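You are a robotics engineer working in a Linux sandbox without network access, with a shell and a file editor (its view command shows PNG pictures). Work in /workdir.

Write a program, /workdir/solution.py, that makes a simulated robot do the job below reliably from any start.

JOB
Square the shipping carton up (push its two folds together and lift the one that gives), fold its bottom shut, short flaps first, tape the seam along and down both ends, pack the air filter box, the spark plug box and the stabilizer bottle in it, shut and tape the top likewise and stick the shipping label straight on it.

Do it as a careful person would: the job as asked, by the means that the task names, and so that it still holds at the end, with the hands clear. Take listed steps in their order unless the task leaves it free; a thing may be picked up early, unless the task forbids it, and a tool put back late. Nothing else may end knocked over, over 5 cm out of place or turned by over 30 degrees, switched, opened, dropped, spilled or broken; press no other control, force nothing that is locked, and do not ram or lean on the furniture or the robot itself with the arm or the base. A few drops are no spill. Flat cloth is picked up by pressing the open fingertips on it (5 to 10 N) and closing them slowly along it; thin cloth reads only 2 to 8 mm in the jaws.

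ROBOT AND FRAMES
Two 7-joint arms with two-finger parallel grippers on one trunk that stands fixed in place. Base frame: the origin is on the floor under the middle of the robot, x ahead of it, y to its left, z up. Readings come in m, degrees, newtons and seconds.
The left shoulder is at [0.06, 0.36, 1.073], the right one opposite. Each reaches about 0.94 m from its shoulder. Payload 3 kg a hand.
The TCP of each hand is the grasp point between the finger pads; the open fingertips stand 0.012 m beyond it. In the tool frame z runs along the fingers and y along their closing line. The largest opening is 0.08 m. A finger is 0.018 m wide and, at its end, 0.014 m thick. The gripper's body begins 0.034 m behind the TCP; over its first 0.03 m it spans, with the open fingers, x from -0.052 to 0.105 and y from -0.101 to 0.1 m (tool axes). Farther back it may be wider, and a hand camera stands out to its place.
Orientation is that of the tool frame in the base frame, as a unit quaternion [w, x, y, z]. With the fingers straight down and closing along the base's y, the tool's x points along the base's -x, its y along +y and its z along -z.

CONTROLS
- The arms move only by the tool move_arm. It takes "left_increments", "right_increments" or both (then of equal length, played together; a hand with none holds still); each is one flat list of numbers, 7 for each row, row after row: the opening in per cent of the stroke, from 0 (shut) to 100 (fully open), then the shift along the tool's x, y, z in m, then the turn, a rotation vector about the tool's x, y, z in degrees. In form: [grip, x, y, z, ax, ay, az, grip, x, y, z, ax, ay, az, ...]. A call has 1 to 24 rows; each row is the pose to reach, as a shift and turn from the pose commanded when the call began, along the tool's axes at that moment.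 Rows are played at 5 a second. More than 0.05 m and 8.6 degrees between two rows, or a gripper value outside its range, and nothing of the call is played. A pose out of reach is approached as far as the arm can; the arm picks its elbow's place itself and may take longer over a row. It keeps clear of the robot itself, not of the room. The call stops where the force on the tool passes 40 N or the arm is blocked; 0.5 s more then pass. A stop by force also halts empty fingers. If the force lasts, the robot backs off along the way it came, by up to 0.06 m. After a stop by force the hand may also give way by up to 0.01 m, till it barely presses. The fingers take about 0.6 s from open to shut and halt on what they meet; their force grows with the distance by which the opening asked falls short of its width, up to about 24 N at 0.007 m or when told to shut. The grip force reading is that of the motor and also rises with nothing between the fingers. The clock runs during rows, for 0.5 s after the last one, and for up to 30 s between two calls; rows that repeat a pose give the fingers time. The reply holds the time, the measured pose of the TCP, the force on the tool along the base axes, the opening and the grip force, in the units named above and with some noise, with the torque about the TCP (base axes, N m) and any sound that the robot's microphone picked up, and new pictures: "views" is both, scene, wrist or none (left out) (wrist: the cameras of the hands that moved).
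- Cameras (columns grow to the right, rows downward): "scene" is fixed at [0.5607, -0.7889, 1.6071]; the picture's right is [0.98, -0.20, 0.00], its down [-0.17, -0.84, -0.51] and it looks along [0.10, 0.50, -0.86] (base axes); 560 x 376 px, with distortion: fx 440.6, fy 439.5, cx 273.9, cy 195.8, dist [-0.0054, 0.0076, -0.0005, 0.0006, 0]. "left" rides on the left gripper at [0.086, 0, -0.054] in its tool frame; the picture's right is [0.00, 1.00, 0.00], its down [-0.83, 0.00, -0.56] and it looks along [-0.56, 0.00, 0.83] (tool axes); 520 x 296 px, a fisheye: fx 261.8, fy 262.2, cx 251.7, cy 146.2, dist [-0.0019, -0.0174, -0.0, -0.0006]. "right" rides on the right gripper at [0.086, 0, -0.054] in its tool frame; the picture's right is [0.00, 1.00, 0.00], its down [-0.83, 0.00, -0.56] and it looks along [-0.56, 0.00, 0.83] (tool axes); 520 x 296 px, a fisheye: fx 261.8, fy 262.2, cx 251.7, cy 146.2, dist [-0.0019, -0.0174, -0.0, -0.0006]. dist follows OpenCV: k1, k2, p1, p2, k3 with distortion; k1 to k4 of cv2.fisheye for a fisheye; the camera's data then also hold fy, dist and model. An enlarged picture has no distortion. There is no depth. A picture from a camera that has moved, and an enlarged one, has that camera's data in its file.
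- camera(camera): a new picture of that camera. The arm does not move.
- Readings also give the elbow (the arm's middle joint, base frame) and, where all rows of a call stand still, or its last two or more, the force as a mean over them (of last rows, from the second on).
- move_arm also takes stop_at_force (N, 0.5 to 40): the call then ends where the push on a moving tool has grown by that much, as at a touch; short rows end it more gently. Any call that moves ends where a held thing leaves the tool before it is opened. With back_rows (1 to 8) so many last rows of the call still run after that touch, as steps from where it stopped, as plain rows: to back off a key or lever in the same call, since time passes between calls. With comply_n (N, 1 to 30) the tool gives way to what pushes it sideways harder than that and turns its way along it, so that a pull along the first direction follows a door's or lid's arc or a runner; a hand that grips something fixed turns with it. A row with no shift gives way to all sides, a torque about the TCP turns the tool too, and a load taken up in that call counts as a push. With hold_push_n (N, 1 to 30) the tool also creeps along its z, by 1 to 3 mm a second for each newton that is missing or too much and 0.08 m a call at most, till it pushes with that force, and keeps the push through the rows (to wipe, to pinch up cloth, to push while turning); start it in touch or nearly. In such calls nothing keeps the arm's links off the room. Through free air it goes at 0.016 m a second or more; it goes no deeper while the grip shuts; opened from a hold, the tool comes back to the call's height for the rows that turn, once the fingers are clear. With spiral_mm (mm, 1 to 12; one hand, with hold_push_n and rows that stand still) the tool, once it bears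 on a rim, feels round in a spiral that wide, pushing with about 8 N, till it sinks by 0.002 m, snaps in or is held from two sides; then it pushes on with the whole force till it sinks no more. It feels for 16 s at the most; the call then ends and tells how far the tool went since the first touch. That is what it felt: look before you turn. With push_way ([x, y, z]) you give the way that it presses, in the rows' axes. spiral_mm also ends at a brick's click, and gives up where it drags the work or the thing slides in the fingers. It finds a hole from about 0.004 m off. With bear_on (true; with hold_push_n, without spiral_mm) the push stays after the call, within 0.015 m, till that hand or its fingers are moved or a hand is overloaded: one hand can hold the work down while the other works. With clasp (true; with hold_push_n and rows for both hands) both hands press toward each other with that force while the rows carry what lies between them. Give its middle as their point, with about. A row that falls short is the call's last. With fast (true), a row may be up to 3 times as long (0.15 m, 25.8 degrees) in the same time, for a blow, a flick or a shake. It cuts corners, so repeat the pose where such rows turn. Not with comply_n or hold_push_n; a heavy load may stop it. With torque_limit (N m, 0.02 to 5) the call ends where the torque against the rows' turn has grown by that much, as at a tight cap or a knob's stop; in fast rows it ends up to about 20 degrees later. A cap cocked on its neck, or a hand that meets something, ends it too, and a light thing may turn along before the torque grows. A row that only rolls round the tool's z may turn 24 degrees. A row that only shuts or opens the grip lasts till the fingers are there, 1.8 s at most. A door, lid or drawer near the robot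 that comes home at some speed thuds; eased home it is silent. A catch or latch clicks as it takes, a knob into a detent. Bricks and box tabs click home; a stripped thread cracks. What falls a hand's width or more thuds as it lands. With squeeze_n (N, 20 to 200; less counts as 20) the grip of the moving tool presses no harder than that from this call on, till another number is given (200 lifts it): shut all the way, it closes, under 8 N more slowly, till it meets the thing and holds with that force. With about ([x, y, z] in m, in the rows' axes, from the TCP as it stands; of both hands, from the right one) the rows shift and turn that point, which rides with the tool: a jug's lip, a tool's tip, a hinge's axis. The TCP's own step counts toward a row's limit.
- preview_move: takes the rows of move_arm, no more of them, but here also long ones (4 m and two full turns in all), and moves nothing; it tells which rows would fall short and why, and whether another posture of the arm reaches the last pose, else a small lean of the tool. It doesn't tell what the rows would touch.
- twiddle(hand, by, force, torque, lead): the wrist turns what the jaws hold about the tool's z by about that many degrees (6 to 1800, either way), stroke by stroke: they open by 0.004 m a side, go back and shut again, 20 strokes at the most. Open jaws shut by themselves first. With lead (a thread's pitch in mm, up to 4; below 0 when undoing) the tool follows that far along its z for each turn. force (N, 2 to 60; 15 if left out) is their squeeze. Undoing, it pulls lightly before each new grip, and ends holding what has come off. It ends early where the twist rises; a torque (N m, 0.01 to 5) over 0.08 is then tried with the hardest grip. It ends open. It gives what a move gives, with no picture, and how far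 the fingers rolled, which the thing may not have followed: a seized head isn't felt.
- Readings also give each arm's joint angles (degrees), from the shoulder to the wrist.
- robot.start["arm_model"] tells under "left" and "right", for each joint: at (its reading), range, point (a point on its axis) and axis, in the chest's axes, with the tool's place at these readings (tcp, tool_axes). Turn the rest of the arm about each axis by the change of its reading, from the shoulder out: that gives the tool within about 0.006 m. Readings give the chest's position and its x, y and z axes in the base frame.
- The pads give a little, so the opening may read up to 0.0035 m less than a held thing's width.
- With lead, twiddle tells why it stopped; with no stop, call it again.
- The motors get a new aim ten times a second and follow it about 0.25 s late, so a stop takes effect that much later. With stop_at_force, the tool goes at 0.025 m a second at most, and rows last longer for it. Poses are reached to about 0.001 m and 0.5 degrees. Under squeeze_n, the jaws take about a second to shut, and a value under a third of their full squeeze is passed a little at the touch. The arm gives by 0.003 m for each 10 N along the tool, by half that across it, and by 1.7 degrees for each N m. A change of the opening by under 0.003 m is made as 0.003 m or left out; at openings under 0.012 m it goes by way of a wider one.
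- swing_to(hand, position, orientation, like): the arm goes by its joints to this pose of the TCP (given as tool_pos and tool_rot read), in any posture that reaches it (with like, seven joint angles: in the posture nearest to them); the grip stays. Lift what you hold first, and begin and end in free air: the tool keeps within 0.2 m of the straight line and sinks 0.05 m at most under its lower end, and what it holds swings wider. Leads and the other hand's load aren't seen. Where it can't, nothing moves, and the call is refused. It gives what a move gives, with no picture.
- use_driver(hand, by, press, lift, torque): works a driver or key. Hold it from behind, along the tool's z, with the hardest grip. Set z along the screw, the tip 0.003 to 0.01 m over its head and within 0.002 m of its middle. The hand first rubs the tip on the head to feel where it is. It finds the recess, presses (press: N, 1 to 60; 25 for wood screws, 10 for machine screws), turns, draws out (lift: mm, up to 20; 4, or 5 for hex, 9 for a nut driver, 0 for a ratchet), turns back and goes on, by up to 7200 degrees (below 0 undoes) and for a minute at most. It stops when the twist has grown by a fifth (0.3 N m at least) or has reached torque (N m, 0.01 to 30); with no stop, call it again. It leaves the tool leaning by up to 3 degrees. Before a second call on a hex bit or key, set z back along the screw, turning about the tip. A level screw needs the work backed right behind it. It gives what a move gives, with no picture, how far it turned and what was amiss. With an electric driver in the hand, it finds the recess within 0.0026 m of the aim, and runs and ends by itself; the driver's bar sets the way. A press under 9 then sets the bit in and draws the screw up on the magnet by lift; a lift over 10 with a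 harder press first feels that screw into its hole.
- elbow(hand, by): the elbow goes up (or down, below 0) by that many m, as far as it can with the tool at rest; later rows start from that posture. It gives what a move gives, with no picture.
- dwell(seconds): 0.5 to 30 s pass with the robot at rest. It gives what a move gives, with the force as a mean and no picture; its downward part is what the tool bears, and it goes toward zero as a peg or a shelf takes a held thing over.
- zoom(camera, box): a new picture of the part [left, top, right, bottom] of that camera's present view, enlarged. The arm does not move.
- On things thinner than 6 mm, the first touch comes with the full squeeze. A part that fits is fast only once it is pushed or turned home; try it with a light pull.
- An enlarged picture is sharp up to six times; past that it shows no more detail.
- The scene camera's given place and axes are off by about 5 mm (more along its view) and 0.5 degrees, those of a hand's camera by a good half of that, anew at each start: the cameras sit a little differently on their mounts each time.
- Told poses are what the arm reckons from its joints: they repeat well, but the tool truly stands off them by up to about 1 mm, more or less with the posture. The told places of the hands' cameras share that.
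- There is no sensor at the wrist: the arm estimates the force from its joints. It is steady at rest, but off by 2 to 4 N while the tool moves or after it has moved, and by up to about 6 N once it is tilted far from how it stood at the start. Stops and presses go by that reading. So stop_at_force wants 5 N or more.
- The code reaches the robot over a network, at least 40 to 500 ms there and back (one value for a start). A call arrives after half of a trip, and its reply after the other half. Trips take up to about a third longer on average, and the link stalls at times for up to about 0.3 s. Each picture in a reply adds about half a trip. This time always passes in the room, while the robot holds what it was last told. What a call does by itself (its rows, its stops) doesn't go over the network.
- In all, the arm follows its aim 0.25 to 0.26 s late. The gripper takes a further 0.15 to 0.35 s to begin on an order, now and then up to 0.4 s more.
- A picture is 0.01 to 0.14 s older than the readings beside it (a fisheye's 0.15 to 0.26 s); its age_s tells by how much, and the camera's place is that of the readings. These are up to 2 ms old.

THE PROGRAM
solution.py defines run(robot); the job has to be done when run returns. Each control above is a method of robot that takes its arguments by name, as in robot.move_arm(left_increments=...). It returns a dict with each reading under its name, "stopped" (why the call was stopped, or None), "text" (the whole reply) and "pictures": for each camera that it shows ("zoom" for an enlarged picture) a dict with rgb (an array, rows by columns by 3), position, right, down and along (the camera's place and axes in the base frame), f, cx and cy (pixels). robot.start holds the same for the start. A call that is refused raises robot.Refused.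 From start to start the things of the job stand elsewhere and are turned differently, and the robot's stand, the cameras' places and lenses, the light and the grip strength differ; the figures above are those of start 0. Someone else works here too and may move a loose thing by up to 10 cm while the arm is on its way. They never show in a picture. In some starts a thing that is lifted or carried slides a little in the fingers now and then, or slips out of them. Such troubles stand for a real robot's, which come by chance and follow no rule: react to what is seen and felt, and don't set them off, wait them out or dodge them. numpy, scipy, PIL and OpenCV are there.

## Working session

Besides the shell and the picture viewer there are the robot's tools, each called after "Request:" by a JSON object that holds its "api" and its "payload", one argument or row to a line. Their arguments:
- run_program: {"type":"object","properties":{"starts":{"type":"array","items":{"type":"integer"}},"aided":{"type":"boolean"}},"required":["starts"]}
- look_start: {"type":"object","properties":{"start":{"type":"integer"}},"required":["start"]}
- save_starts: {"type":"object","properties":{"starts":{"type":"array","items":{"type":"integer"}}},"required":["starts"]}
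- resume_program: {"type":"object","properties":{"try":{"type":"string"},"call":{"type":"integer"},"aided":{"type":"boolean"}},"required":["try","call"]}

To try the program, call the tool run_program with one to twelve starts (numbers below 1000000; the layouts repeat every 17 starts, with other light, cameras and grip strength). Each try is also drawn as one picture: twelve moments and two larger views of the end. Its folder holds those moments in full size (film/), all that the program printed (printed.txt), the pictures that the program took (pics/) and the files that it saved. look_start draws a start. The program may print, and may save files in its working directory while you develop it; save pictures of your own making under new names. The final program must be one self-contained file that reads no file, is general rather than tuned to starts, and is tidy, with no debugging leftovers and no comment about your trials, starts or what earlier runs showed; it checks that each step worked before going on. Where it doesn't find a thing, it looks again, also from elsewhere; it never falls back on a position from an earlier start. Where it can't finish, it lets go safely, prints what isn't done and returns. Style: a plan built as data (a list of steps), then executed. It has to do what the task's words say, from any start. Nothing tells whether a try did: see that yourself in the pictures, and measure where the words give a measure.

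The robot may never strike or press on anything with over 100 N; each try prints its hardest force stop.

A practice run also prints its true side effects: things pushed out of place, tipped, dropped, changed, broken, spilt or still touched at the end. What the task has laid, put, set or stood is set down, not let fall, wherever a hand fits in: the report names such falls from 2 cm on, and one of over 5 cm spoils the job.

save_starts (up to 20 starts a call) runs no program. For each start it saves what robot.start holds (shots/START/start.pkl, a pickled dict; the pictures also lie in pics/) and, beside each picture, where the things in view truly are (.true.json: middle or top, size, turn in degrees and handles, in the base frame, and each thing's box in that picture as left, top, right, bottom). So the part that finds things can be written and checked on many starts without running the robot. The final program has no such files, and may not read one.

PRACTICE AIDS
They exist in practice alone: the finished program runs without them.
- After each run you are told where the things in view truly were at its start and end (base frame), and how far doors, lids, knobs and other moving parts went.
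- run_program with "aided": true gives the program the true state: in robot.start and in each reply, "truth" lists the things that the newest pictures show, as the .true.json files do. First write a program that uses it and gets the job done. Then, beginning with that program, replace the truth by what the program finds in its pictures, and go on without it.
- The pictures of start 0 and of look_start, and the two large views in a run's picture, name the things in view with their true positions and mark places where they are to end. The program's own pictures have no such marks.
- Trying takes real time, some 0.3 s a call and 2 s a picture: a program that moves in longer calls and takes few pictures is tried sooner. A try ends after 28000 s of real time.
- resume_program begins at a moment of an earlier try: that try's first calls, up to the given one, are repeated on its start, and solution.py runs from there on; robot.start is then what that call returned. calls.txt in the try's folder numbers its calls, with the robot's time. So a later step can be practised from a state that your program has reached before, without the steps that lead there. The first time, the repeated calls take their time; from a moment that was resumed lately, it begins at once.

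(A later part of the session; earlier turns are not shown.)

```bash
cd /workdir && cat src/f_sight.py; cat dev/drop.py; cat /tmp/e.py
```

```text
# ---------------------------------------------------------------- seeing

OPPONENTS = np.array([[1 / 3, 1 / 3, 1 / 3], [1.2, -1.2, 0], [0.5, 0.5, -1]], np.float32)
CHANCE = 0.3


def edge_filter(degrees):
    """A kernel that gives the slope across a line of this direction."""
    x, y = np.meshgrid(np.arange(-6, 7), np.arange(-6, 7))
    c, s = cos_sin(degrees)
    along, across = x * c + y * s, y * c - x * s
    kernel = across * np.exp(-(along / 2.8) ** 2 / 2 - across ** 2 / 2)
    return (kernel / (kernel * across).sum()).astype(np.float32)


def telling(slope, usual):
    """From 0 to 1: how far a slope of colour stands out from the usual one."""
    return slope ** 2 / (slope ** 2 + usual ** 2)


@functools.lru_cache(maxsize=None)
def edge_samples(half, is_round, spacing):
    """Points on a solid's edges: place, direction, the two faces' normals, and 1 on a smooth side."""
    half, rows = np.array(half), []

    def line(middle, axis, one, other, smooth):
        count = int(2 * (half @ axis) / spacing + 0.4)
        for f in (np.arange(count) + 0.5) / max(count, 1) * 2 - 1:
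            rows.append([*middle + f * half * axis, *axis, *one, *other, smooth])

    if is_round:
        for turn in range(0, 360, 10):
            line(half * heading(turn), Z, heading(turn - 5) / half, heading(turn + 5) / half, 1)
        for turn, end in itertools.product(np.arange(0, 360, np.degrees(spacing / half[0])), (-Z, Z)):
            rows.append([*half * (heading(turn) + end), *unit(half * heading(turn + 90)), *heading(turn) / half, *end, 0])
    else:
        for (axis, u, v), s, t in itertools.product(((X, Y, Z), (Y, Z, X), (Z, X, Y)), (-1, 1), (-1, 1)):
            line(half * (s * u + t * v), axis, s * u, t * v, 0)
    return np.array(rows)


def hidden(points, eye, solids):
    """Which of the points a solid hides from the eye."""
    blocked = np.zeros(len(points), bool)
    for solid in solids:
        start = (points - solid.c) @ solid.R
        way = (eye - solid.c) @ solid.R - start + 1e-9
        half = np.maximum(solid.half * ([0.7, 0.7, 1] if solid.round else 1) - 0.0005, 0)
        one, other = (-half - start) / way, (half - start) / way
        enter, leave = np.minimum(one, other).max(1), np.maximum(one, other).min(1)
        blocked |= (enter < leave) & (leave > 0) & (enter < 1)
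    return blocked


class View:
    """A picture of a hand's fisheye camera.

    `mount` holds how that camera is shifted and turned from where it is said to be, and
    `blockers` the solids that are known to stand in the picture.
    """

    def __init__(self, picture, hand_pose, mount, blockers=()):
        self.p = np.array(picture["position"])
        self.R = aim(picture["along"], np.array(picture["right"]))
        self.f = np.array([picture["f"], picture["fy"]])
        self.centre = np.array([picture["cx"], picture["cy"]])
        self.bend = [*picture["dist"][::-1], 1]
        self.mount, self.blockers = mount, list(blockers)
        rgb = np.asarray(picture["rgb"], np.float32)
        self.size = np.array(rgb.shape[1::-1])
        self.usable = self.unmasked(hand_pose)
        self.rgb = rgb / self.cast(rgb, hand_pose)
        self.colours = self.rgb @ OPPONENTS.T
        self.edge_maps, self.paints = self.map_edges(), {}

    def behind(self, solids):
        view = copy.copy(self)
        view.blockers = self.blockers + list(solids)
        return view

    def stand(self):
        return self.p + self.R @ self.mount[:3], self.R @ from_vector(self.mount[3:])

    def project(self, points):
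        p, R = self.stand()
        x, y, z = np.moveaxis((points - p) @ R, -1, 0)
        r = np.hypot(x, y) + 1e-9
        theta = np.minimum(np.arctan2(r, z), 1.4)
        scale = theta * np.polyval(self.bend, theta ** 2) / r
        return np.stack([x * scale, y * scale], -1) * self.f + self.centre

    def on_level(self, pixels, z):
        """Where the rays of pixels meet the level z."""
        p, R = self.stand()
        xy = (pixels - self.centre) / self.f
        theta = bent = np.linalg.norm(xy, axis=-1, keepdims=True) + 1e-9
        for _ in range(6):
            theta = bent / np.polyval(self.bend, theta ** 2)
        rays = np.concatenate([xy / bent * np.sin(theta), np.cos(theta)], -1) @ R.T
        return p + rays * (z - p[2]) / np.minimum(rays[..., 2:], -0.05)

    def patch(self, points, margin=0):
        """A mask of what the hull of some points covers."""
        mask = np.zeros(self.size[::-1], np.uint8)
        hull = cv2.convexHull(np.round(self.project(points)).astype(np.int32))
        cv2.fillConvexPoly(mask, hull, 1)
        if margin:
            cv2.polylines(mask, [hull], True, int(margin > 0), 2 * abs(margin))
        return mask > 0

    def unmasked(self, hand_pose):
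        """The pixels that show the room, and not the fingers or the lens's rim."""
        x, y = np.meshgrid(*map(np.arange, self.size))
        usable = np.hypot(x - self.centre[0], y - self.centre[1]) < 1.04 * self.f[0]
        for finger in np.split(placed(fingers(hand_pose.grip), hand_pose), 2):
            usable &= ~self.patch(finger, 11)
        usable[:2] = usable[-2:] = usable[:, :2] = usable[:, -2:] = False
        return usable

    def cast(self, rgb, hand_pose):
        """The colour that grey has in this picture, as the fingers' links show it."""
        link = slab((0, .01, .014, .024, -.012), (0, .01, .014, .024, -.028), 0.01) + half_gap(hand_pose.grip) * Y
        grey = np.median(rgb[self.patch(placed(link, hand_pose)) | self.patch(placed(link * [1, -1, 1], hand_pose))], 0)
        return np.clip((grey + 3) / (grey + 3).mean(), 0.65, 1.4)

    def lookup(self, image, pixels, *layer):
        u, v = np.moveaxis(np.clip(pixels + 0.5, 0, self.size - 1).astype(int), -1, 0)
        return image[(*layer, v, u)]

    def sees(self, points, solids=()):
        return (self.lookup(self.usable, self.project(points))
                & ~hidden(points, self.stand()[0], [*solids, *self.blockers]))

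    def map_edges(self):
        """For eight directions, how near each pixel lies to an edge that runs that way."""
        light = cv2.GaussianBlur(self.colours[..., 0], (0, 0), 3) + 10
        slopes = np.array([np.linalg.norm(cv2.filter2D(self.colours, -1, edge_filter(turn)), axis=-1) / light
                           for turn in np.arange(8) * 22.5])
        maps = telling(slopes, 0.02 + 2 * np.median(slopes)) * (slopes / (slopes.max(0) + 1e-6)) ** 2
        maps = np.array([cv2.GaussianBlur(cv2.dilate(m, np.ones((3, 3))), (0, 0), 1.5) for m in maps])
        maps[:, ~self.usable] = CHANCE
        return maps

    def outline(self, solids, spacing, only=None):
        """The solids' edges in sight: each point's solid, its place in that solid, in the room, and its direction."""
        eye, parts = self.stand()[0], []
        for i in range(len(solids)) if only is None else only:
            c, R, half, is_round = solids[i]
            rows = edge_samples(tuple(half), is_round, spacing)
            toward = (eye - c) @ R - rows[:, :3]
            one, other = ((toward * rows[:, k:k + 3]).sum(1) > 0 for k in (6, 9))
            rows = rows[np.where(rows[:, 12], one != other, one | other)]
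            parts.append(np.column_stack([np.full(len(rows), i), rows[:, :3], rows[:, :3] @ R.T + c, rows[:, 3:6] @ R.T]))
        rows = np.vstack(parts)
        rows = rows[self.sees(rows[:, 4:7], solids)]
        return rows[:, 0].astype(int), rows[:, 1:4], rows[:, 4:7], rows[:, 7:]

    def support(self, points, directions):
        """How much more than chance the picture shows edges at these points."""
        pixels = self.project(points)
        step = self.project(points + 0.002 * directions) - pixels
        layer = np.round(np.arctan2(step[..., 1], step[..., 0]) * 8 / np.pi).astype(int) % 8
        return self.lookup(self.edge_maps, pixels, layer) - CHANCE

    def nearest_edges(self, points, directions, spacing, reach):
        """The picture's edges within `reach` pixels: normals, distances along them from the origin, and weights."""
        pixels = self.project(points)
        along = self.project(points + spacing * directions) - pixels
        normals = along[:, ::-1] * [-1, 1] / (np.linalg.norm(along, axis=1, keepdims=True) + 1e-9)
        offsets = np.arange(-10.5, 10.6, 0.5)
        grid = pixels[:, None] + offsets[:, None] * normals[:, None]
        profile = np.mean([cv2.remap(self.colours, np.float32(grid + k * along[:, None]), None, cv2.INTER_LINEAR,
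                                     borderMode=cv2.BORDER_REPLICATE) for k in np.linspace(-0.9, 0.9, 7)], 0)
        slope = np.linalg.norm(profile[:, 4:] - profile[:, :-4], axis=-1) / 2 / (profile[..., :1].mean(1) + 10)
        before, peak, after, offsets = slope[:, :-2], slope[:, 1:-1], slope[:, 2:], offsets[3:-3]
        usual = 0.012 + 2.5 * np.percentile(peak, 40, axis=1, keepdims=True)
        merit = telling(peak, usual) * (peak >= before) * (peak > after) * (np.abs(offsets) <= reach)
        best = np.arange(len(points)), (merit * np.exp(-(offsets / reach) ** 2)).argmax(1)
        shift = 0.25 * (after - before)[best] / np.maximum((2 * peak - before - after)[best], 1e-6)
        return normals, (normals * pixels).sum(1) + offsets[best[1]] + np.clip(shift, -0.5, 0.5), merit[best]

    def painted(self, paint):
        """The pixels that have a colour."""
        if paint not in self.paints:
            rgb = cv2.GaussianBlur(self.rgb, (0, 0), 0.8) / np.median(self.colours[..., 0]) + 0.03
            self.paints[paint] = paint(*np.moveaxis(rgb, -1, 0)) & self.usable
        return self.paints[paint]

    def spots(self, paint, z):
        """Where blobs of a colour lie, if they lie at the height z."""
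        mask = cv2.morphologyEx(np.uint8(self.painted(paint)), cv2.MORPH_CLOSE, np.ones((5, 5)))
        _, _, stats, middles = cv2.connectedComponentsWithStats(mask)
        return list(self.on_level(middles[1:][stats[1:, cv2.CC_STAT_AREA] > 40], z))

    def stands_out(self, solids, paint):
        """How much more of a colour there is on the solids than just round them, and on how many pixels."""
        inside = np.any([self.patch(skin(solid), -1) for solid in solids], 0) & self.usable
        ring = np.any([self.patch(skin(solid), 6) & ~self.patch(skin(solid), 1) for solid in solids], 0) & ~inside
        mask = self.painted(paint)
        return mask[inside].sum() / (inside.sum() + 20) - mask[ring].sum() / ((ring & self.usable).sum() + 20), inside.sum()


def agreement(views, solids, spacing=0.006):
    """Which share of the solids' outline the pictures show, and on how many points that rests."""
    shown = [np.zeros(0)]
    for view in views:
        _, _, points, directions = view.outline(solids, spacing)
        if len(points):
            shown.append(view.nearest_edges(points, directions, spacing, 1.5)[2])
    shown = np.concatenate(shown)
    return shown.sum() / max(len(shown), 1), len(shown)


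def fit(views, model, guess, spread, spacing=0.006, reaches=(7, 5, 3, 2, 2), noise=2.0):
    """The parameters, within about `spread` of a guess, that lay the model's solids on the pictures' edges."""
    guess, spread = np.array(guess, float), np.array(spread, float)
    values = guess.copy()
    for reach in reaches:
        solids, marks = model(values), []
        for view in views:
            index, local, points, directions = view.outline(solids, spacing)
            if len(points):
                marks.append((view, index, local, *view.nearest_edges(points, directions, spacing, reach)))
        if not marks:
            break

        def misses(values):
            c, R = (np.array(part) for part in list(zip(*model(values)))[:2])
            return np.concatenate([(view.project(c[i] + np.einsum("nij,nj->ni", R[i], local)) * normals).sum(1) - wanted
                                   for view, i, local, normals, wanted, _ in marks])

        miss, merit = misses(values), np.concatenate([mark[-1] for mark in marks])
        J = np.array([(misses(values + 0.002 * nudge) - miss) / 0.002 for nudge in np.diag(spread)]).T
        step = np.zeros(len(values))
        for _ in range(4):
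            weights = merit / (1 + ((miss + J @ step) / (0.35 * reach)) ** 2) / noise ** 2
            step = -np.linalg.solve(J.T * weights @ J + np.eye(len(values)), J.T * weights @ miss + (values - guess) / spread)
        values = values + step * spread
    return values


def scan(views, solids, pivot, span, turns, count=4, pitch=0.007, spacing=0.012):
    """The likeliest shifts (within ±span) and turns about a pivot of solids that stand on the table."""
    steps = [np.arange(-(s // pitch), s // pitch + 1) * pitch for s in np.broadcast_to(span, 2)]
    places = np.array(list(itertools.product(*steps, turns)), np.float32)
    outlines = [(view, *view.outline(solids, spacing)[2:]) for view in views]
    total = sum(len(points) for _, points, _ in outlines)
    for wanted, keep in ((40, 0.04), (300, 1)):
        c, s = cos_sin(places[:, 2:])
        score = np.zeros(len(places))
        for view, points, directions in outlines:
            pick = np.random.default_rng(0).permutation(len(points))[:len(points) * wanted // max(total, 1) + 1]
            for rows in np.array_split(np.arange(len(places)), len(places) // 3000 + 1):
                turned = [np.stack(np.broadcast_arrays(c[rows] * x - s[rows] * y, s[rows] * x + c[rows] * y, z), -1)
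                          for x, y, z in ((points[pick] - pivot).T, directions[pick].T)]
                score[rows] += view.support(turned[0] + pivot + places[rows, None] * [1, 1, 0], turned[1]).sum(1)
        places = places[np.argsort(-score)[:max(200, int(keep * len(places)))]]
    radius = np.sqrt(np.mean([np.sum((skin(solid) - pivot)[:, :2] ** 2, 1) for solid in solids]))
    best = []
    while len(places) and len(best) < count:
        best.append(places[0].astype(float))
        places = places[np.linalg.norm((places - places[0]) * [1, 1, np.radians(radius)], axis=1) > 0.018]
    return best
def true_gun():
    t=FRESH.get('red tape gun')
    if not t: return None
    c,h=np.array(t['centre']),np.array(t['handles'][0]); o=[]
    for i,(M,z) in enumerate(KINDS[GUN].stances):
        M=level(t['yaw'])@M; o.append((np.linalg.norm(c+M@[-.0933,-.0175,0]-h)+abs(c[2]-TABLE-z)+abs(np.degrees(np.arccos(M[2,2]))-t['tilt'])/2000,i,M))
    e,i,M=min(o,key=lambda x:x[0]); log('   truth',c,t['yaw'],t['tilt'],h,'stance',i,'err',mm(e))
    return Thing(GUN,c,M)
_seek=Bench.seek
def seek(self,name,views=()):
    if name!=GUN or not TRUE: return _seek(self,name,views)
    if views: return
    self.rig.call('camera',camera='scene'); t=true_gun(); c=(t or self.things[GUN]).c+np.r_[RNG.uniform(-.04,.04,2),0]; record('gunlook')
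    for d in (-35,0,35):
        pose=looking(at_height(c,TABLE),bearing(c-self.rig.arms['right'].shoulder)+d,0.4,54)
        while clearance(self.rig.outline('right',pose),self.obstacles())<0.03: pose=shifted(pose,.03*Z)
        with contextlib.suppress(Trouble): self.view('right',pose)
    self.things[GUN]=true_gun() or self.things[GUN]; self.doubted.discard(GUN)
Bench.seek=seek
for n in ('topple_gun','relay_gun','slide_gun'):
    wrap_method(Packer,n)(lambda old,self,*a,n=n:(log('  ',n),old(self,*a),log('   ',n,'done gap',mm(self.rig.gap('right')),self.rig.force('right').round())))
def run(robot):
    P,i=restored(robot); g,b=P.rig,P.bench
    for f in FRACTIONS:
        log('== drop at',f)
        for k in range(4):
            try:
                if k: P.recover(); P.return_gun()
                P.take_gun(compose(b.things[GUN].pose,gripping(GUN_GRASP,70)),0.06)
                goal=compose(rolling(b.carton,-0.14,0.05,-10),GUN_GRASP); r=next(g.routes('right',goal,b.obstacles())); r=densify([g.told['right']]+r,0.03,6)
                g.move(right=r[:int(f*len(r))+1],step=0.045,turn=8.4,hold=0); log('   let go at',g.pose('right').p); g.set_grip('right',100); break
            except Trouble: pass
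        for k in range(4):
            try: P.recover(); P.return_gun(); break
            except Trouble: pass
        else: return
        g.call('camera',camera='scene'); log('   END'); true_gun()
TRUE=True; RNG=np.random.default_rng(0); FRACTIONS=(0.25,0.45,0.6,0.35,0.8,0.95)
```

```bash
cd /workdir && cat src/h_moves.py; cat dev/shim.py
```

```text
# ---------------------------------------------------------------- strokes of the hands

# Waypoints for one hand or both, in m and degrees a row, with rows of rest at the end.  A push of
# `limit` N means a jam; a stroke with `gauge` presses the fingertips on the table to feel its height.
Stroke = namedtuple("Stroke", "left right step turn hold limit gauge", defaults=[None, None, 0.018, 8, 1, None, False])


def pair(sides, pose_for, stages, **pace):
    """A stroke through some stages in which each hand works on its own side of the carton."""
    return Stroke(*([pose_for(k, *np.atleast_1d(stage)) for stage in stages] for k in sides), **pace)


def path_of(hand, strokes):
    return [pose for stroke in strokes for pose in getattr(stroke, hand) or ()]


def edge_at(point, R, grip):
    """The pose that puts the fingertips' edge on the camera's side at a point."""
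    return Pose(point - R @ FINGERTIP, R, grip)


def way(carton, to, lift):
    """The carton on its way to another place or stance, so far over the table."""
    over = [carton.posed(pose.p, pose.R).pose for pose in [carton.pose] + interpolate(carton.pose, to.pose, 12)]
    return [shifted(pose, lift * Z) for pose in over] + over[-1:]


def carried(pose, carton, to, lift):
    return [compose(stage, relative(carton.pose, pose)) for stage in way(carton, to, lift)]


def dragging(carton, to):
    """Both fingertips of the right hand press on the flat carton and slide it along."""
    press = Pose(at_height(carton.c + 0.02 * carton.a, TABLE + 0.019), level(carton.yaw + 90) @ DOWN, 100)
    path = carried(press, carton, to, 0)
    return [Stroke(right=[shifted(press, 0.02 * Z)]), Stroke(right=[press], step=0.005, hold=2),
            Stroke(right=path, step=0.012, turn=3), Stroke(right=[shifted(path[-1], 0.04 * Z)])]


# By the walls' angle: the left hand's lean, its height on the wall, and how far the carton slides along.
RISING = np.array([(20, 10, 0.004, 0), (26, 15, 0.0055, 0), (32, 22, 0.0075, 0.005), (40, 30, 0.01, 0.01),
                   (48, 38, 0.013, 0.02), (56, 45, 0.016, 0.03), (64, 52, 0.024, 0.04), (72, 58, 0.032, 0.05),
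                   (80, 64, 0.04, 0.05), (90, 70, 0.045, 0.05)])


def squared(carton):
    slide = RISING[-1, 3] - np.interp(carton.skew, RISING[:, 0], RISING[:, 3])
    return lying(carton.wall(2) + slide * carton.a, carton.yaw, 90)


def squaring(carton, to):
    """Push the folds together, lift the right one and bend the walls past square, so that they stay."""
    a = carton.a
    left_fold, right_fold = (at_height(carton.wall(2), TABLE) + along * a for along in (-0.11, 0.26))

    def edge(k, point, lean):
        out = (-a, a)[k]
        return edge_at(point, aim(-blend(Z, out, lean), -out), 60)

    def flat(k, inward, up):
        if k == 0:
            return edge(0, left_fold + inward * a + (0.003 + up) * Z, 8)
        return edge(1, right_fold - inward * a + (0.0088 + up) * Z, 12)

    def rising(k, angle, out=0.0, up=0.0):
        lean, height, slide = (np.interp(angle, RISING[:, 0], column) for column in RISING.T[1:])
        middle, wall = at_height(to.c, TABLE + 0.0035 + up) + (slide - RISING[-1, 3]) * a, blend(a, Z, angle)
        if k == 0:
            point = middle - (0.107 + out) * a + (height - 0.0035) / wall[2] * wall + CARD * blend(Z, -a, angle)
            return edge(0, point, lean)
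        return edge(1, middle + (0.11 + out) * a + 0.15 * wall - (0.006 * Z if angle > 50 else 0.002 * a), 12)

    if carton.skew < 12:
        start = [pair((0, 1), flat, [(-0.008, 0.012)]),
                 Stroke([flat(0, -0.008, -0.003)], [flat(1, -0.008, -0.0076)], step=0.004, hold=2, gauge=True),
                 pair((0, 1), flat, [(-0.008, 0)], step=0.004, hold=2),
                 pair((0, 1), flat, [(0.015, 0)], step=0.002, hold=2),
                 Stroke(right=[flat(1, 0.015, 0.03)], step=0.003)]
    else:
        first = max(20, carton.skew)
        up = 0.0085 if first > 50 else 0.001
        start = [pair((0, 1), rising, [(first, 0.02, up)]),
                 pair((0, 1), rising, [(first, -0.003, up), (first, -0.002, 0)], step=0.004)]
    aside = rising(0, 90, 0.12, 0.15)._replace(R=rising(0, 50).R)
    return start + [
        pair((0, 1), rising, [angle for angle in RISING[:, 0] if angle > min(carton.skew, 89)], step=0.008),
        Stroke(left=[rising(0, 90, 0.03, 0.02), aside], step=0.03),
        Stroke(right=[rising(1, angle) for angle in (100, 110, 120, 130)], step=0.008, hold=60),
        Stroke(right=[rising(1, angle, 0.03, 0.02) for angle in (130, 110, 90)], step=0.012),
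        Stroke(right=[rising(1, 90, 0.06, 0.05)])]


def clasping(carton, to, sides, offset, camera):
    """Clasp two opposite walls between the hands and tip the carton over."""
    def hold(k, away):
        out = carton.outward(k)
        return edge_at(carton.wall(k) + offset + (CARD + away) * out, aim(-blend(out, camera, 13), camera), 50)

    tight, loose, clear = ([carried(hold(k, away), carton, to, 0.012) for k in sides] for away in (-0.0045, 0.02, 0.035))
    return [pair(sides, hold, [0.02]), pair(sides, hold, [-0.0045], step=0.006, hold=2),
            Stroke(*(path[:1] for path in tight), step=0.006),
            Stroke(*(path[1:-1] for path in tight), step=0.01, turn=4),
            Stroke(*(path[-1:] for path in tight), step=0.004, hold=2),
            Stroke(*([near[-1], shifted(far[-1], 0.04 * Z)] for near, far in zip(loose, clear)))]


def edge_pinch(carton, k, angle, grip, aside=0.0, slant=0):
    """The jaws over the free edge of a long flap, the camera toward -a and slanted that way."""
    hinge, along, normal = carton.flap(k, angle)
    p = hinge + (FLAP - 0.014) * along + CARD / 2 * normal + aside * carton.a
    return Pose(p, aim(-blend(along, -carton.a, slant), -carton.a), grip)


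def by_the_flap(carton, to, hand, lift, aside, slant):
    """Carry the carton by its -n long flap."""
    pinch = edge_pinch(carton, 2, carton.flaps[2], 50, aside, slant)
    path = carried(gripping(pinch, 0), carton, to, lift)
    loose = gripping(path[-1], 50)
    return [Stroke(**{hand: poses}, **pace) for poses, pace in (
        ([backed(pinch, 0.045)], {}), ([pinch], {}), ([gripping(pinch, 0)], dict(hold=5)),
        (path[:-1], dict(turn=5)), (path[-1:], dict(step=0.006)), ([loose], dict(hold=4)), ([backed(loose, 0.05)], {}))]


def carrying(carton, to):
    """Bring the carton to another place or stance in the way that its present stance allows."""
    if carton.skew < 12:
        return dragging(carton, to)
    if abs(carton.n[2]) > 0.9:
        return clasping(carton, to, SHORT, 0.03 * carton.n + 0.018 * carton.u, blend(carton.n, carton.u, 54))
    if carton.flaps[2:].max() > 20 and carton.u[2] > 0.9:
        return clasping(carton, to, (3, 2), 0.025 * carton.u, blend(carton.u, -carton.a, 15))
    if carton.u[2] < -0.9:
        return clasping(carton, to, LONG, -0.055 * carton.a - 0.012 * carton.u, blend(-carton.u, -carton.a, 40))
    if abs(carton.a[2]) > 0.9:
        return by_the_flap(carton, to, "left", 0.012, -0.06, 35)
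    return by_the_flap(carton, to, "right", 0.002, 0, 0)


def pushing(carton, k, angle, radius, lean, camera):
    """The open hand leaning outward, its inmost fingertip corners on a flap's outer face."""
    hinge, along, normal = carton.flap(k, angle)
    out = carton.outward(k)
    R = aim(-blend(Z, out, lean), camera)
    corners = np.array([(x, side * y, z) for side in (-1, 1) if side * R[:, 1] @ out < 0.1
                        for x in (-.009, .009) for y in (0.04, 0.054) for z in (0.0123, 0)]) @ R.T
    heights = corners @ normal
    weights = np.exp((heights.min() - heights) / 0.001)
    spot = weights @ corners / weights.sum()
    return Pose(hinge + radius * along - spot + (CARD + spot @ normal - heights.min()) * normal, R, 100)


def creasing_short(carton, _):
    """Push both short flaps far inward and hold them there, so that they spring back to shut."""
    def push(k, angle, out=0.0, up=0.0):
        radius, lean = np.interp(angle, [0, 60, 135], [0.062, 0.05, 0.04]), np.interp(angle, [-45, 0, 135], [62, 45, 25])
        return shifted(pushing(carton, k, angle, radius, lean, -carton.n), out * carton.outward(k) + up * Z - 0.015 * carton.n)

    first = carton.flaps[:2].min() - 8
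    return [pair(SHORT, push, [(first, 0.03, 0.01)]), pair(SHORT, push, np.linspace(first, 135, 14), step=0.01),
            pair(SHORT, push, [141, 147], step=0.004, hold=75),
            pair(SHORT, push, [135, 115, 100, 80, 60, (40, 0.02, 0.03)])]


def creasing_long(carton, _):
    """Push both long flaps down on the short ones; they spring back half way."""
    def push(k, angle, away=0.0):
        radius, lean = np.interp(angle, [0, 76], [0.06, 0.05]), np.interp(angle, [-30, 0, 76], [55, 50, 40])
        return shifted(pushing(carton, k, angle, radius, lean, carton.outward(k)), away * (carton.outward(k) + Z))

    first = carton.flaps[2:].min() - 12
    return [pair((3, 2), push, [(first, 0.01)]), pair((3, 2), push, [first, first + 20], step=0.008),
            pair((3, 2), push, np.linspace(first + 20, 84, 9), step=0.005, hold=0, limit=24),
            pair((3, 2), push, [84], hold=40), pair((3, 2), push, [60, 40, 25, (25, 0.03)])]


def spreading(carton, sides, widest):
    """Bend two opposite flaps outward with the fingertips, from within."""
    def press(k, angle, back=0.0):
        hinge, along, _ = carton.flap(k, angle)
        out = carton.outward(k)
        return backed(edge_at(hinge + 0.058 * along, aim(-blend(Z, out, 25), out), 60), back)

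    first = carton.flaps[list(sides)].max() + 14
    return [pair(sides, press, [(first, 0.05)]), pair(sides, press, [first], step=0.015),
            pair(sides, press, np.linspace(first, widest, 9), step=0.01, hold=10),
            pair(sides, press, [*np.linspace(widest, -15, 6), (-15, 0.05)], step=0.015)]


def spreading_short(carton, _):
    return spreading(carton, SHORT, -82)


def spreading_long(carton, _):
    return spreading(carton, (3, 2), -88)


def raising_long(carton, _):
    """Pinch both spread long flaps and roll them up again."""
    def pinch(k, share, grip, back=0.0):
        angle = carton.flaps[k] + share * (-2 - carton.flaps[k])
        return backed(edge_pinch(carton, k, angle, grip, *((0.068, 0), (-0.068, 20))[k - 2]), back)

    return [pair((3, 2), pinch, [(0, 50, 0.045)]), pair((3, 2), pinch, [(0, 50)]),
            pair((3, 2), pinch, [(0, 0)], hold=5),
            pair((3, 2), pinch, [(share, 0) for share in np.linspace(0, 1, 7)], turn=5, hold=8),
            pair((3, 2), pinch, [(0.75, 0)], turn=5), pair((3, 2), pinch, [(0.75, 50)], hold=4),
            pair((3, 2), pinch, [(0.75, 50, 0.05)])]


def straddling(carton):
    """The left hand brings both long flaps down, one fingertip on each, near the -a end."""
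    def pose(angle, half, press=0.0):
        c, s = cos_sin(angle)
        height = HALF[2] + ((HALF[1] - half) * c + CARD) / s - press
        R = aim(-blend(Z, -carton.a, 35), -carton.a)
        return edge_at(carton.c - 0.07 * carton.a + height * Z, R, grip_for(2 * half))

    return [Stroke([pose(30, 0.04, -0.02)]),
            Stroke([pose(*stage) for stage in ((30, 0.04), (40, 0.04), (50, 0.036), (60, 0.03), (75, 0.022),
                                               (90, 0.018), (90, 0.018, 0.008))], step=0.006)]


def holding_down(carton, press):
    """Both left fingertips on the +n long flap beside the tape's lane, the hand leaning away from it."""
    point = carton.c - 0.02 * carton.a + 0.055 * carton.n + (OUTER[2] - press) * Z
    return edge_at(point, aim(-blend(Z, carton.n, 45), carton.n), 100)


# The hand leans so far that the handle all but touches its camera: so the heavy gun cannot droop in the jaws.
GUN_GRASP = Pose(np.array([-0.041, -0.0155, 0.004]), aim(-blend(Z, -X, 17), -X), 0)


def by_the_tail(gun, lean, side):
    """The hand over the end of the gun's handle and leaning away from the roller; side 1 turns its camera toward that."""
    ahead = unit(at_height(gun.M[:, 0], 0))
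    return Pose(gun.c + gun.M @ [-0.135, -0.0155, 0] + 0.004 * Z, aim(-blend(Z, -ahead, lean), side * ahead), 70)


HANGING_GUN = np.array([depth * blend(Z, X, angle) + aside * Y
                        for depth in (0.17, 0.28) for angle in (-30, 0, 30) for aside in (-0.05, 0.05)])


def laying_gun(gun, side):
    """The hand sets the hanging gun on its roller and lets it down flat."""
    ahead = gun.M[:, 0]
    return [gripping(shifted(by_the_tail(gun, 20 + angle / 3, side), 0.29 * (ahead + blend(-ahead, Z, angle))), 0)
            for angle in (85, 70, 55, 40, 25, 12, 3)]


def toppling(gun, way, toward):
    """The shut fingers, leaning toward the robot, push over the gun that stands on edge."""
    top = gun.solids()[2].c + 0.046 * Z
    return [Pose(top + on * way + up * Z, aim(-blend(Z, toward, 15), toward), 0)
            for on, up in ((-0.06, 0.05), (-0.06, 0), (0.035, 0), (0.035, 0.05))]


def rolling(carton, along, height, tilt):
    """The gun's frame with it upright in the lane, its roller so far toward -a and over the top."""
    G = frame(blend(-Z, -carton.a, tilt), blend(carton.a, -Z, tilt))
    return Pose(carton.c - along * carton.a + (OUTER[2] + 0.002 + height) * Z - G @ ROLLER, G)


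def pressing(carton, along, tilt, force):
    """As rolling, with the roller on the top, allowing for how the arm gives."""
    stiff, soft = blend(-Z, -carton.a, tilt + 11.5), blend(carton.a, -Z, tilt + 11.5)
    return shifted(rolling(carton, along, 0.01, tilt), -force * (0.00036 * stiff[2] * stiff + 0.0018 * soft[2] * soft))


def taping(carton, _):
    """In outline, where the hands go while they tape."""
    lane = [(-0.14, 0.03, -10), (-0.14, -0.042, -10), (-0.114, 0.005, -10), (0.1, 0.005, -15), (0.13, 0.005, -45),
            (0.125, -0.046, -60), (0.125, -0.046, -38), (0.15, 0.04, -45)]
    return straddling(carton) + [Stroke([holding_down(carton, 0)], [compose(rolling(carton, *at), GUN_GRASP) for at in lane])]


# Where the hand lets each good go: along and across the carton, how much higher than it took the good
# from the table, and its roll and lean in degrees.
Slot = namedtuple("Slot", "along across up roll lean")
PACKING_LEAN = 16
SLOTS = {AIR_FILTER: Slot(-0.025, -0.008, 0.019, -20, 18), SPARK_PLUG: Slot(0.038, -0.008, 0.025, 25, 18),
         BOTTLE: Slot(0.013, -0.004, 0.0045, 0, PACKING_LEAN)}


def lowering(carton, slot, taken_at):
    """The right hand in the open carton, its camera over the -n wall."""
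    p = at_height(carton.c, taken_at + slot.up) + slot.along * carton.a + slot.across * carton.n
    return Pose(p, rot(-carton.n, slot.roll) @ aim(-blend(Z, carton.n, slot.lean), -carton.n), 60)


def packing(carton, _):
    """In outline, where the right hand goes while it packs."""
    return [Stroke(right=[lowering(carton, slot, TABLE + 2 * KINDS[name].stances[0][1]) for name, slot in SLOTS.items()])]


HANGING_LABEL = np.array([[-0.04, 0, 0.11], [0.04, 0, 0.11]])  # its far corners, seen from the hand


def label_place(carton):
    return carton.c + OUTER[2] * Z + 0.036 * carton.n


def laying(carton):
    """The left hand lets the hanging label's far edge down on the top, and then the rest of it."""
    far = label_place(carton) + 0.054 * carton.a
    return [Pose(far - back * carton.a + height * Z, aim(blend(carton.a, -Z, pitch), -carton.n), 0)
            for back, height, pitch in ((0.077, 0.1, 32), (0.077, 0.07, 32), (0.088, 0.052, 34),
                                        (0.096, 0.036, 40), (0.097, 0.026, 46), (0.097, 0.022, 46))]


def labelling(carton, _):
    """In outline, where the left hand goes while it lays the label."""
    return [Stroke(laying(carton))]
import pickle as _pk, base64 as _b64, time as _time
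np.set_printoptions(precision=4, suppress=True, linewidth=200)
TRUTH={}; FRESH={}; S=dict(n=0,rig=None,pic=None)
def log(*a):
    with open('log.txt','a') as f: print(f"[{S['n']} {S['rig'].reading['clock']:.0f}s]" if S['rig'] else '',*a,file=f)
def record(tag,**kw):
    with open('rec.pkl','ab') as f: f.write(_pk.dumps(dict(tag=tag,n=S['n'],**kw)))
def mm(v): return np.round(np.asarray(v,float)*1000,1)
def cst(k): return dict(c=k.c,M=k.M,flaps=k.flaps,far_flaps=k.far_flaps,skew=k.skew) if k else None
def tst(d): return {n:(t.c,t.M) for n,t in d.items()}
def _take(r):
    t=r.get('truth')
    if t:
        if isinstance(t,dict): t=t.get('things',[])
        FRESH.clear(); FRESH.update({x['name'].replace('shipping carton ',''):x for x in t}); TRUTH.update(FRESH)
def wrap_method(cls,name):
    old=getattr(cls,name)
    def deco(f): setattr(cls,name,lambda self,*a,**k: f(old,self,*a,**k))
    return deco
@wrap_method(Rig,'call')
def _(old,self,control,**a):
    S['rig']=self; r=old(self,control,**a); S['n']+=1; _take(r)
    for l in r['text'].splitlines():
        if l.startswith('heard'): log('   **',l)
    if r.get('stopped'): log('   STOP',r['stopped'],[self.force(h).round() for h in HANDS])
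    if control=='swing_to': log('   swing',a['hand'],np.round(a['like']),'->',self.joints(a['hand']).round())
    if control=='camera': S['pic']=r['pictures'][a['camera']]
    with open('trace.txt','a') as f:
        print(S['n'],f"{self.reading['clock']:.1f}",control[:4],*(f"| {h[0]} {self.pose(h).p.round(4)} F{self.force(h).round().astype(int)} g{self.gap(h)*1000:.1f}/{self.reading[h+'_grasp_force']:.0f} q{self.joints(h).round().astype(int)}" for h in HANDS),file=f)
    return r
def show(g,tag=''):
    log(tag,*(f" | {h[0]} e{np.round((g.pose(h).p-g.told[h].p)*1000)} {g.miss(h)[1]:.1f} F{g.force(h).round(0)} g{g.gap(h)*1000:.1f} q{g.joints(h).round().astype(int)}" for h in HANDS))
@wrap_method(Bench,'view')
def _(old,self,hand,*a,**k):
    v=old(self,hand,*a,**k); g=self.rig
    record('pic',hand=hand,pic={k:(np.asarray(x) if k=='rgb' else x) for k,x in S['pic'].items()},told={h:(*g.pose(h)[:2],g.told[h].grip) for h in HANDS},gap=g.gap(hand),truth=[dict(t) for t in FRESH.values()],
           mount=self.mounts[hand].copy(),carton=cst(self.carton),things=tst(self.things))
    return v
def carton_error(k):
    W=np.array([s.c for s in k.solids()[:4]]); T=[np.array(FRESH[n]['centre']) for n in ('shipping carton','back wall','left wall','right wall') if n in FRESH]
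    o=f"c{k.c.round(4)} a{k.a.round(2)} yaw{k.yaw:.1f} u{k.u.round(1)} skew{k.skew:.0f} fl{k.flaps.round()}"
    if T:
        E=np.array([W[np.linalg.norm(W-t,axis=1).argmin()]-t for t in T]); o+=f" ERR{mm(E.mean(0))} max{mm(np.linalg.norm(E,axis=1).max())}"
        if 'shipping carton' in FRESH: o+=f" tyaw{FRESH['shipping carton']['yaw']} tilt{FRESH['shipping carton']['tilt']}"
    return o+' '+' '.join(f"{''.join(w[0] for w in n.split())}={t['now']:.0f}" for n,t in sorted(FRESH.items()) if 'now' in t)
def thing_error(t):
    n={GUN:'red tape gun',FEEDER:'shipping label'}.get(t.name,t.name); x=FRESH.get(n)
    return f"{t.name} c{t.c.round(4)} yaw{bearing(t.M[:,0]):.0f}"+(f" ERR{mm(t.c-x['centre'])} tyaw{x['yaw']} tilt{x['tilt']}" if x and 'centre' in x else '')
_fc=fitted_carton
def fitted_carton(views,carton,*a,**k):
    r=_fc(views,carton,*a,**k); S.setdefault('sh',[]).append(round(float(r[0]),2)); return r
@wrap_method(Bench,'look')
def _(old,self,*g,**k):
    record('look',guesses=[cst(x) for x in g]); S['sh']=[]
    try: return old(self,*g,**k)
    finally: log('   look',S['sh'][:1],max(S['sh'],default=0),len(S['sh']),carton_error(self.carton))
@wrap_method(Bench,'seek')
def _(old,self,name,*a,**k):
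    n=S['n']; old(self,name,*a,**k)
    if S['n']>n or name in self.doubted: log('   sought','PACKED'*(name in self.packed),thing_error(self.things.get(name) or self.packed[name]))
@wrap_method(Bench,'survey')
def _(old,self):
    old(self); FRESH.update(TRUTH); log('   flat',carton_error(self.carton),'front',round(self.front,3)); [log('     ',thing_error(t)) for t in self.things.values()]; log('   mounts',self.mounts)
@wrap_method(Bench,'confirm')
def _(old,self,name,views,*a,**k):
    before=self.things[name].c; r=old(self,name,views,*a,**k); t=self.things[name]
    log('   confirm',r,f"{t.likeness([v.behind(self.obstacles(name)) for v in views]):.2f} moved{mm(t.c-before)}",thing_error(t)); return r
@wrap_method(Packer,'take')
def _(old,self,hand,name,*a,**k):
    log('   take',hand,name); old(self,hand,name,*a,**k); log('   taken gap',mm(self.rig.gap(hand)),self.rig.reading[hand+'_grasp_force'])
@wrap_method(Packer,'recover')
def _(old,self,*a): log('   recover'); old(self,*a)
_Trouble_init=Trouble.__init__
def _ti(self,*a): _Trouble_init(self,*a); log('   TROUBLE',*a)
Trouble.__init__=_ti
@wrap_method(Packer,'accomplish')
def _(old,self,step):
    i=PLAN.index(step); b=self.bench; S['rig']=self.rig
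    log(f'== {i} {step.goal}  cpu{_time.process_time():.0f}')
    st=dict(n=S['n'],i=i,mounts=b.mounts,carton=cst(b.carton),front=b.front,things=tst(b.things),packed=tst(b.packed),told={h:tuple(p) for h,p in self.rig.told.items()},
        places={PLAN.index(s):cst(k) for s,k in self.places.items()},sweeps={PLAN.index(s):None if p is None else np.float32(p) for s,p in self.sweeps.items()},flat=cst(self.flat),fixed=self.fixed,open=cst(self.open_carton),
        extra={k:v for k,v in vars(self).items() if k.startswith('homes')})
    _pk.dump(st,open(f'state{i:02d}.pkl','wb'))
    if i>=STOP_AT: raise SystemExit
    return old(self,step)
STATE=None; STOP_AT=99
def restored(robot):
    P=Packer(robot); S['rig']=P.rig; _take(robot.start)
    if not STATE: return P,0
    import zlib; st=_pk.loads(zlib.decompress(_b64.b64decode(STATE))); b=P.bench; S['n']=st['n']; K=lambda d: Carton(**d) if d else None
    for h in HANDS: b.mounts[h][:]=st['mounts'][h]; P.rig.told[h]=Pose(*st['told'][h])
    b.carton,b.front,P.open_carton=K(st['carton']),st['front'],K(st['open'])
    b.things={n:Thing(n,*v) for n,v in st['things'].items()}; b.packed={n:Thing(n,*v) for n,v in st['packed'].items()}
    P.places={PLAN[i]:K(d) for i,d in st['places'].items()}; P.sweeps={PLAN[i]:None if p is None else np.float64(p) for i,p in st['sweeps'].items()}
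    P.flat=K(st.get('flat',st['carton'])); P.fixed=st.get('fixed',np.vstack([b.things[n].skin() for n in (FEEDER,GUN)]))
    return P,st['i']
def run(robot):
    P,i=restored(robot)
    try: P.work(PLAN[i:])
    except SystemExit: pass

@wrap_method(Packer,'feel')
def _(old,self,*a,**k):
    r=old(self,*a,**k); log('   feel',mm(r[0]),round(r[1],1),'gap',mm(self.rig.gap('right'))); return r

_sg=seen_gun_grasp
def seen_gun_grasp(v,p):
    r=_sg(v,p); g=compose(p,inverse(r)); t=FRESH.get('red tape gun')
    log('   gun slide',mm(r.p-GUN_GRASP.p),'turn',np.degrees(to_vector(r.R@GUN_GRASP.R.T)).round(1),t and (mm(g.p-t['centre']),t['tilt'])); return r
```

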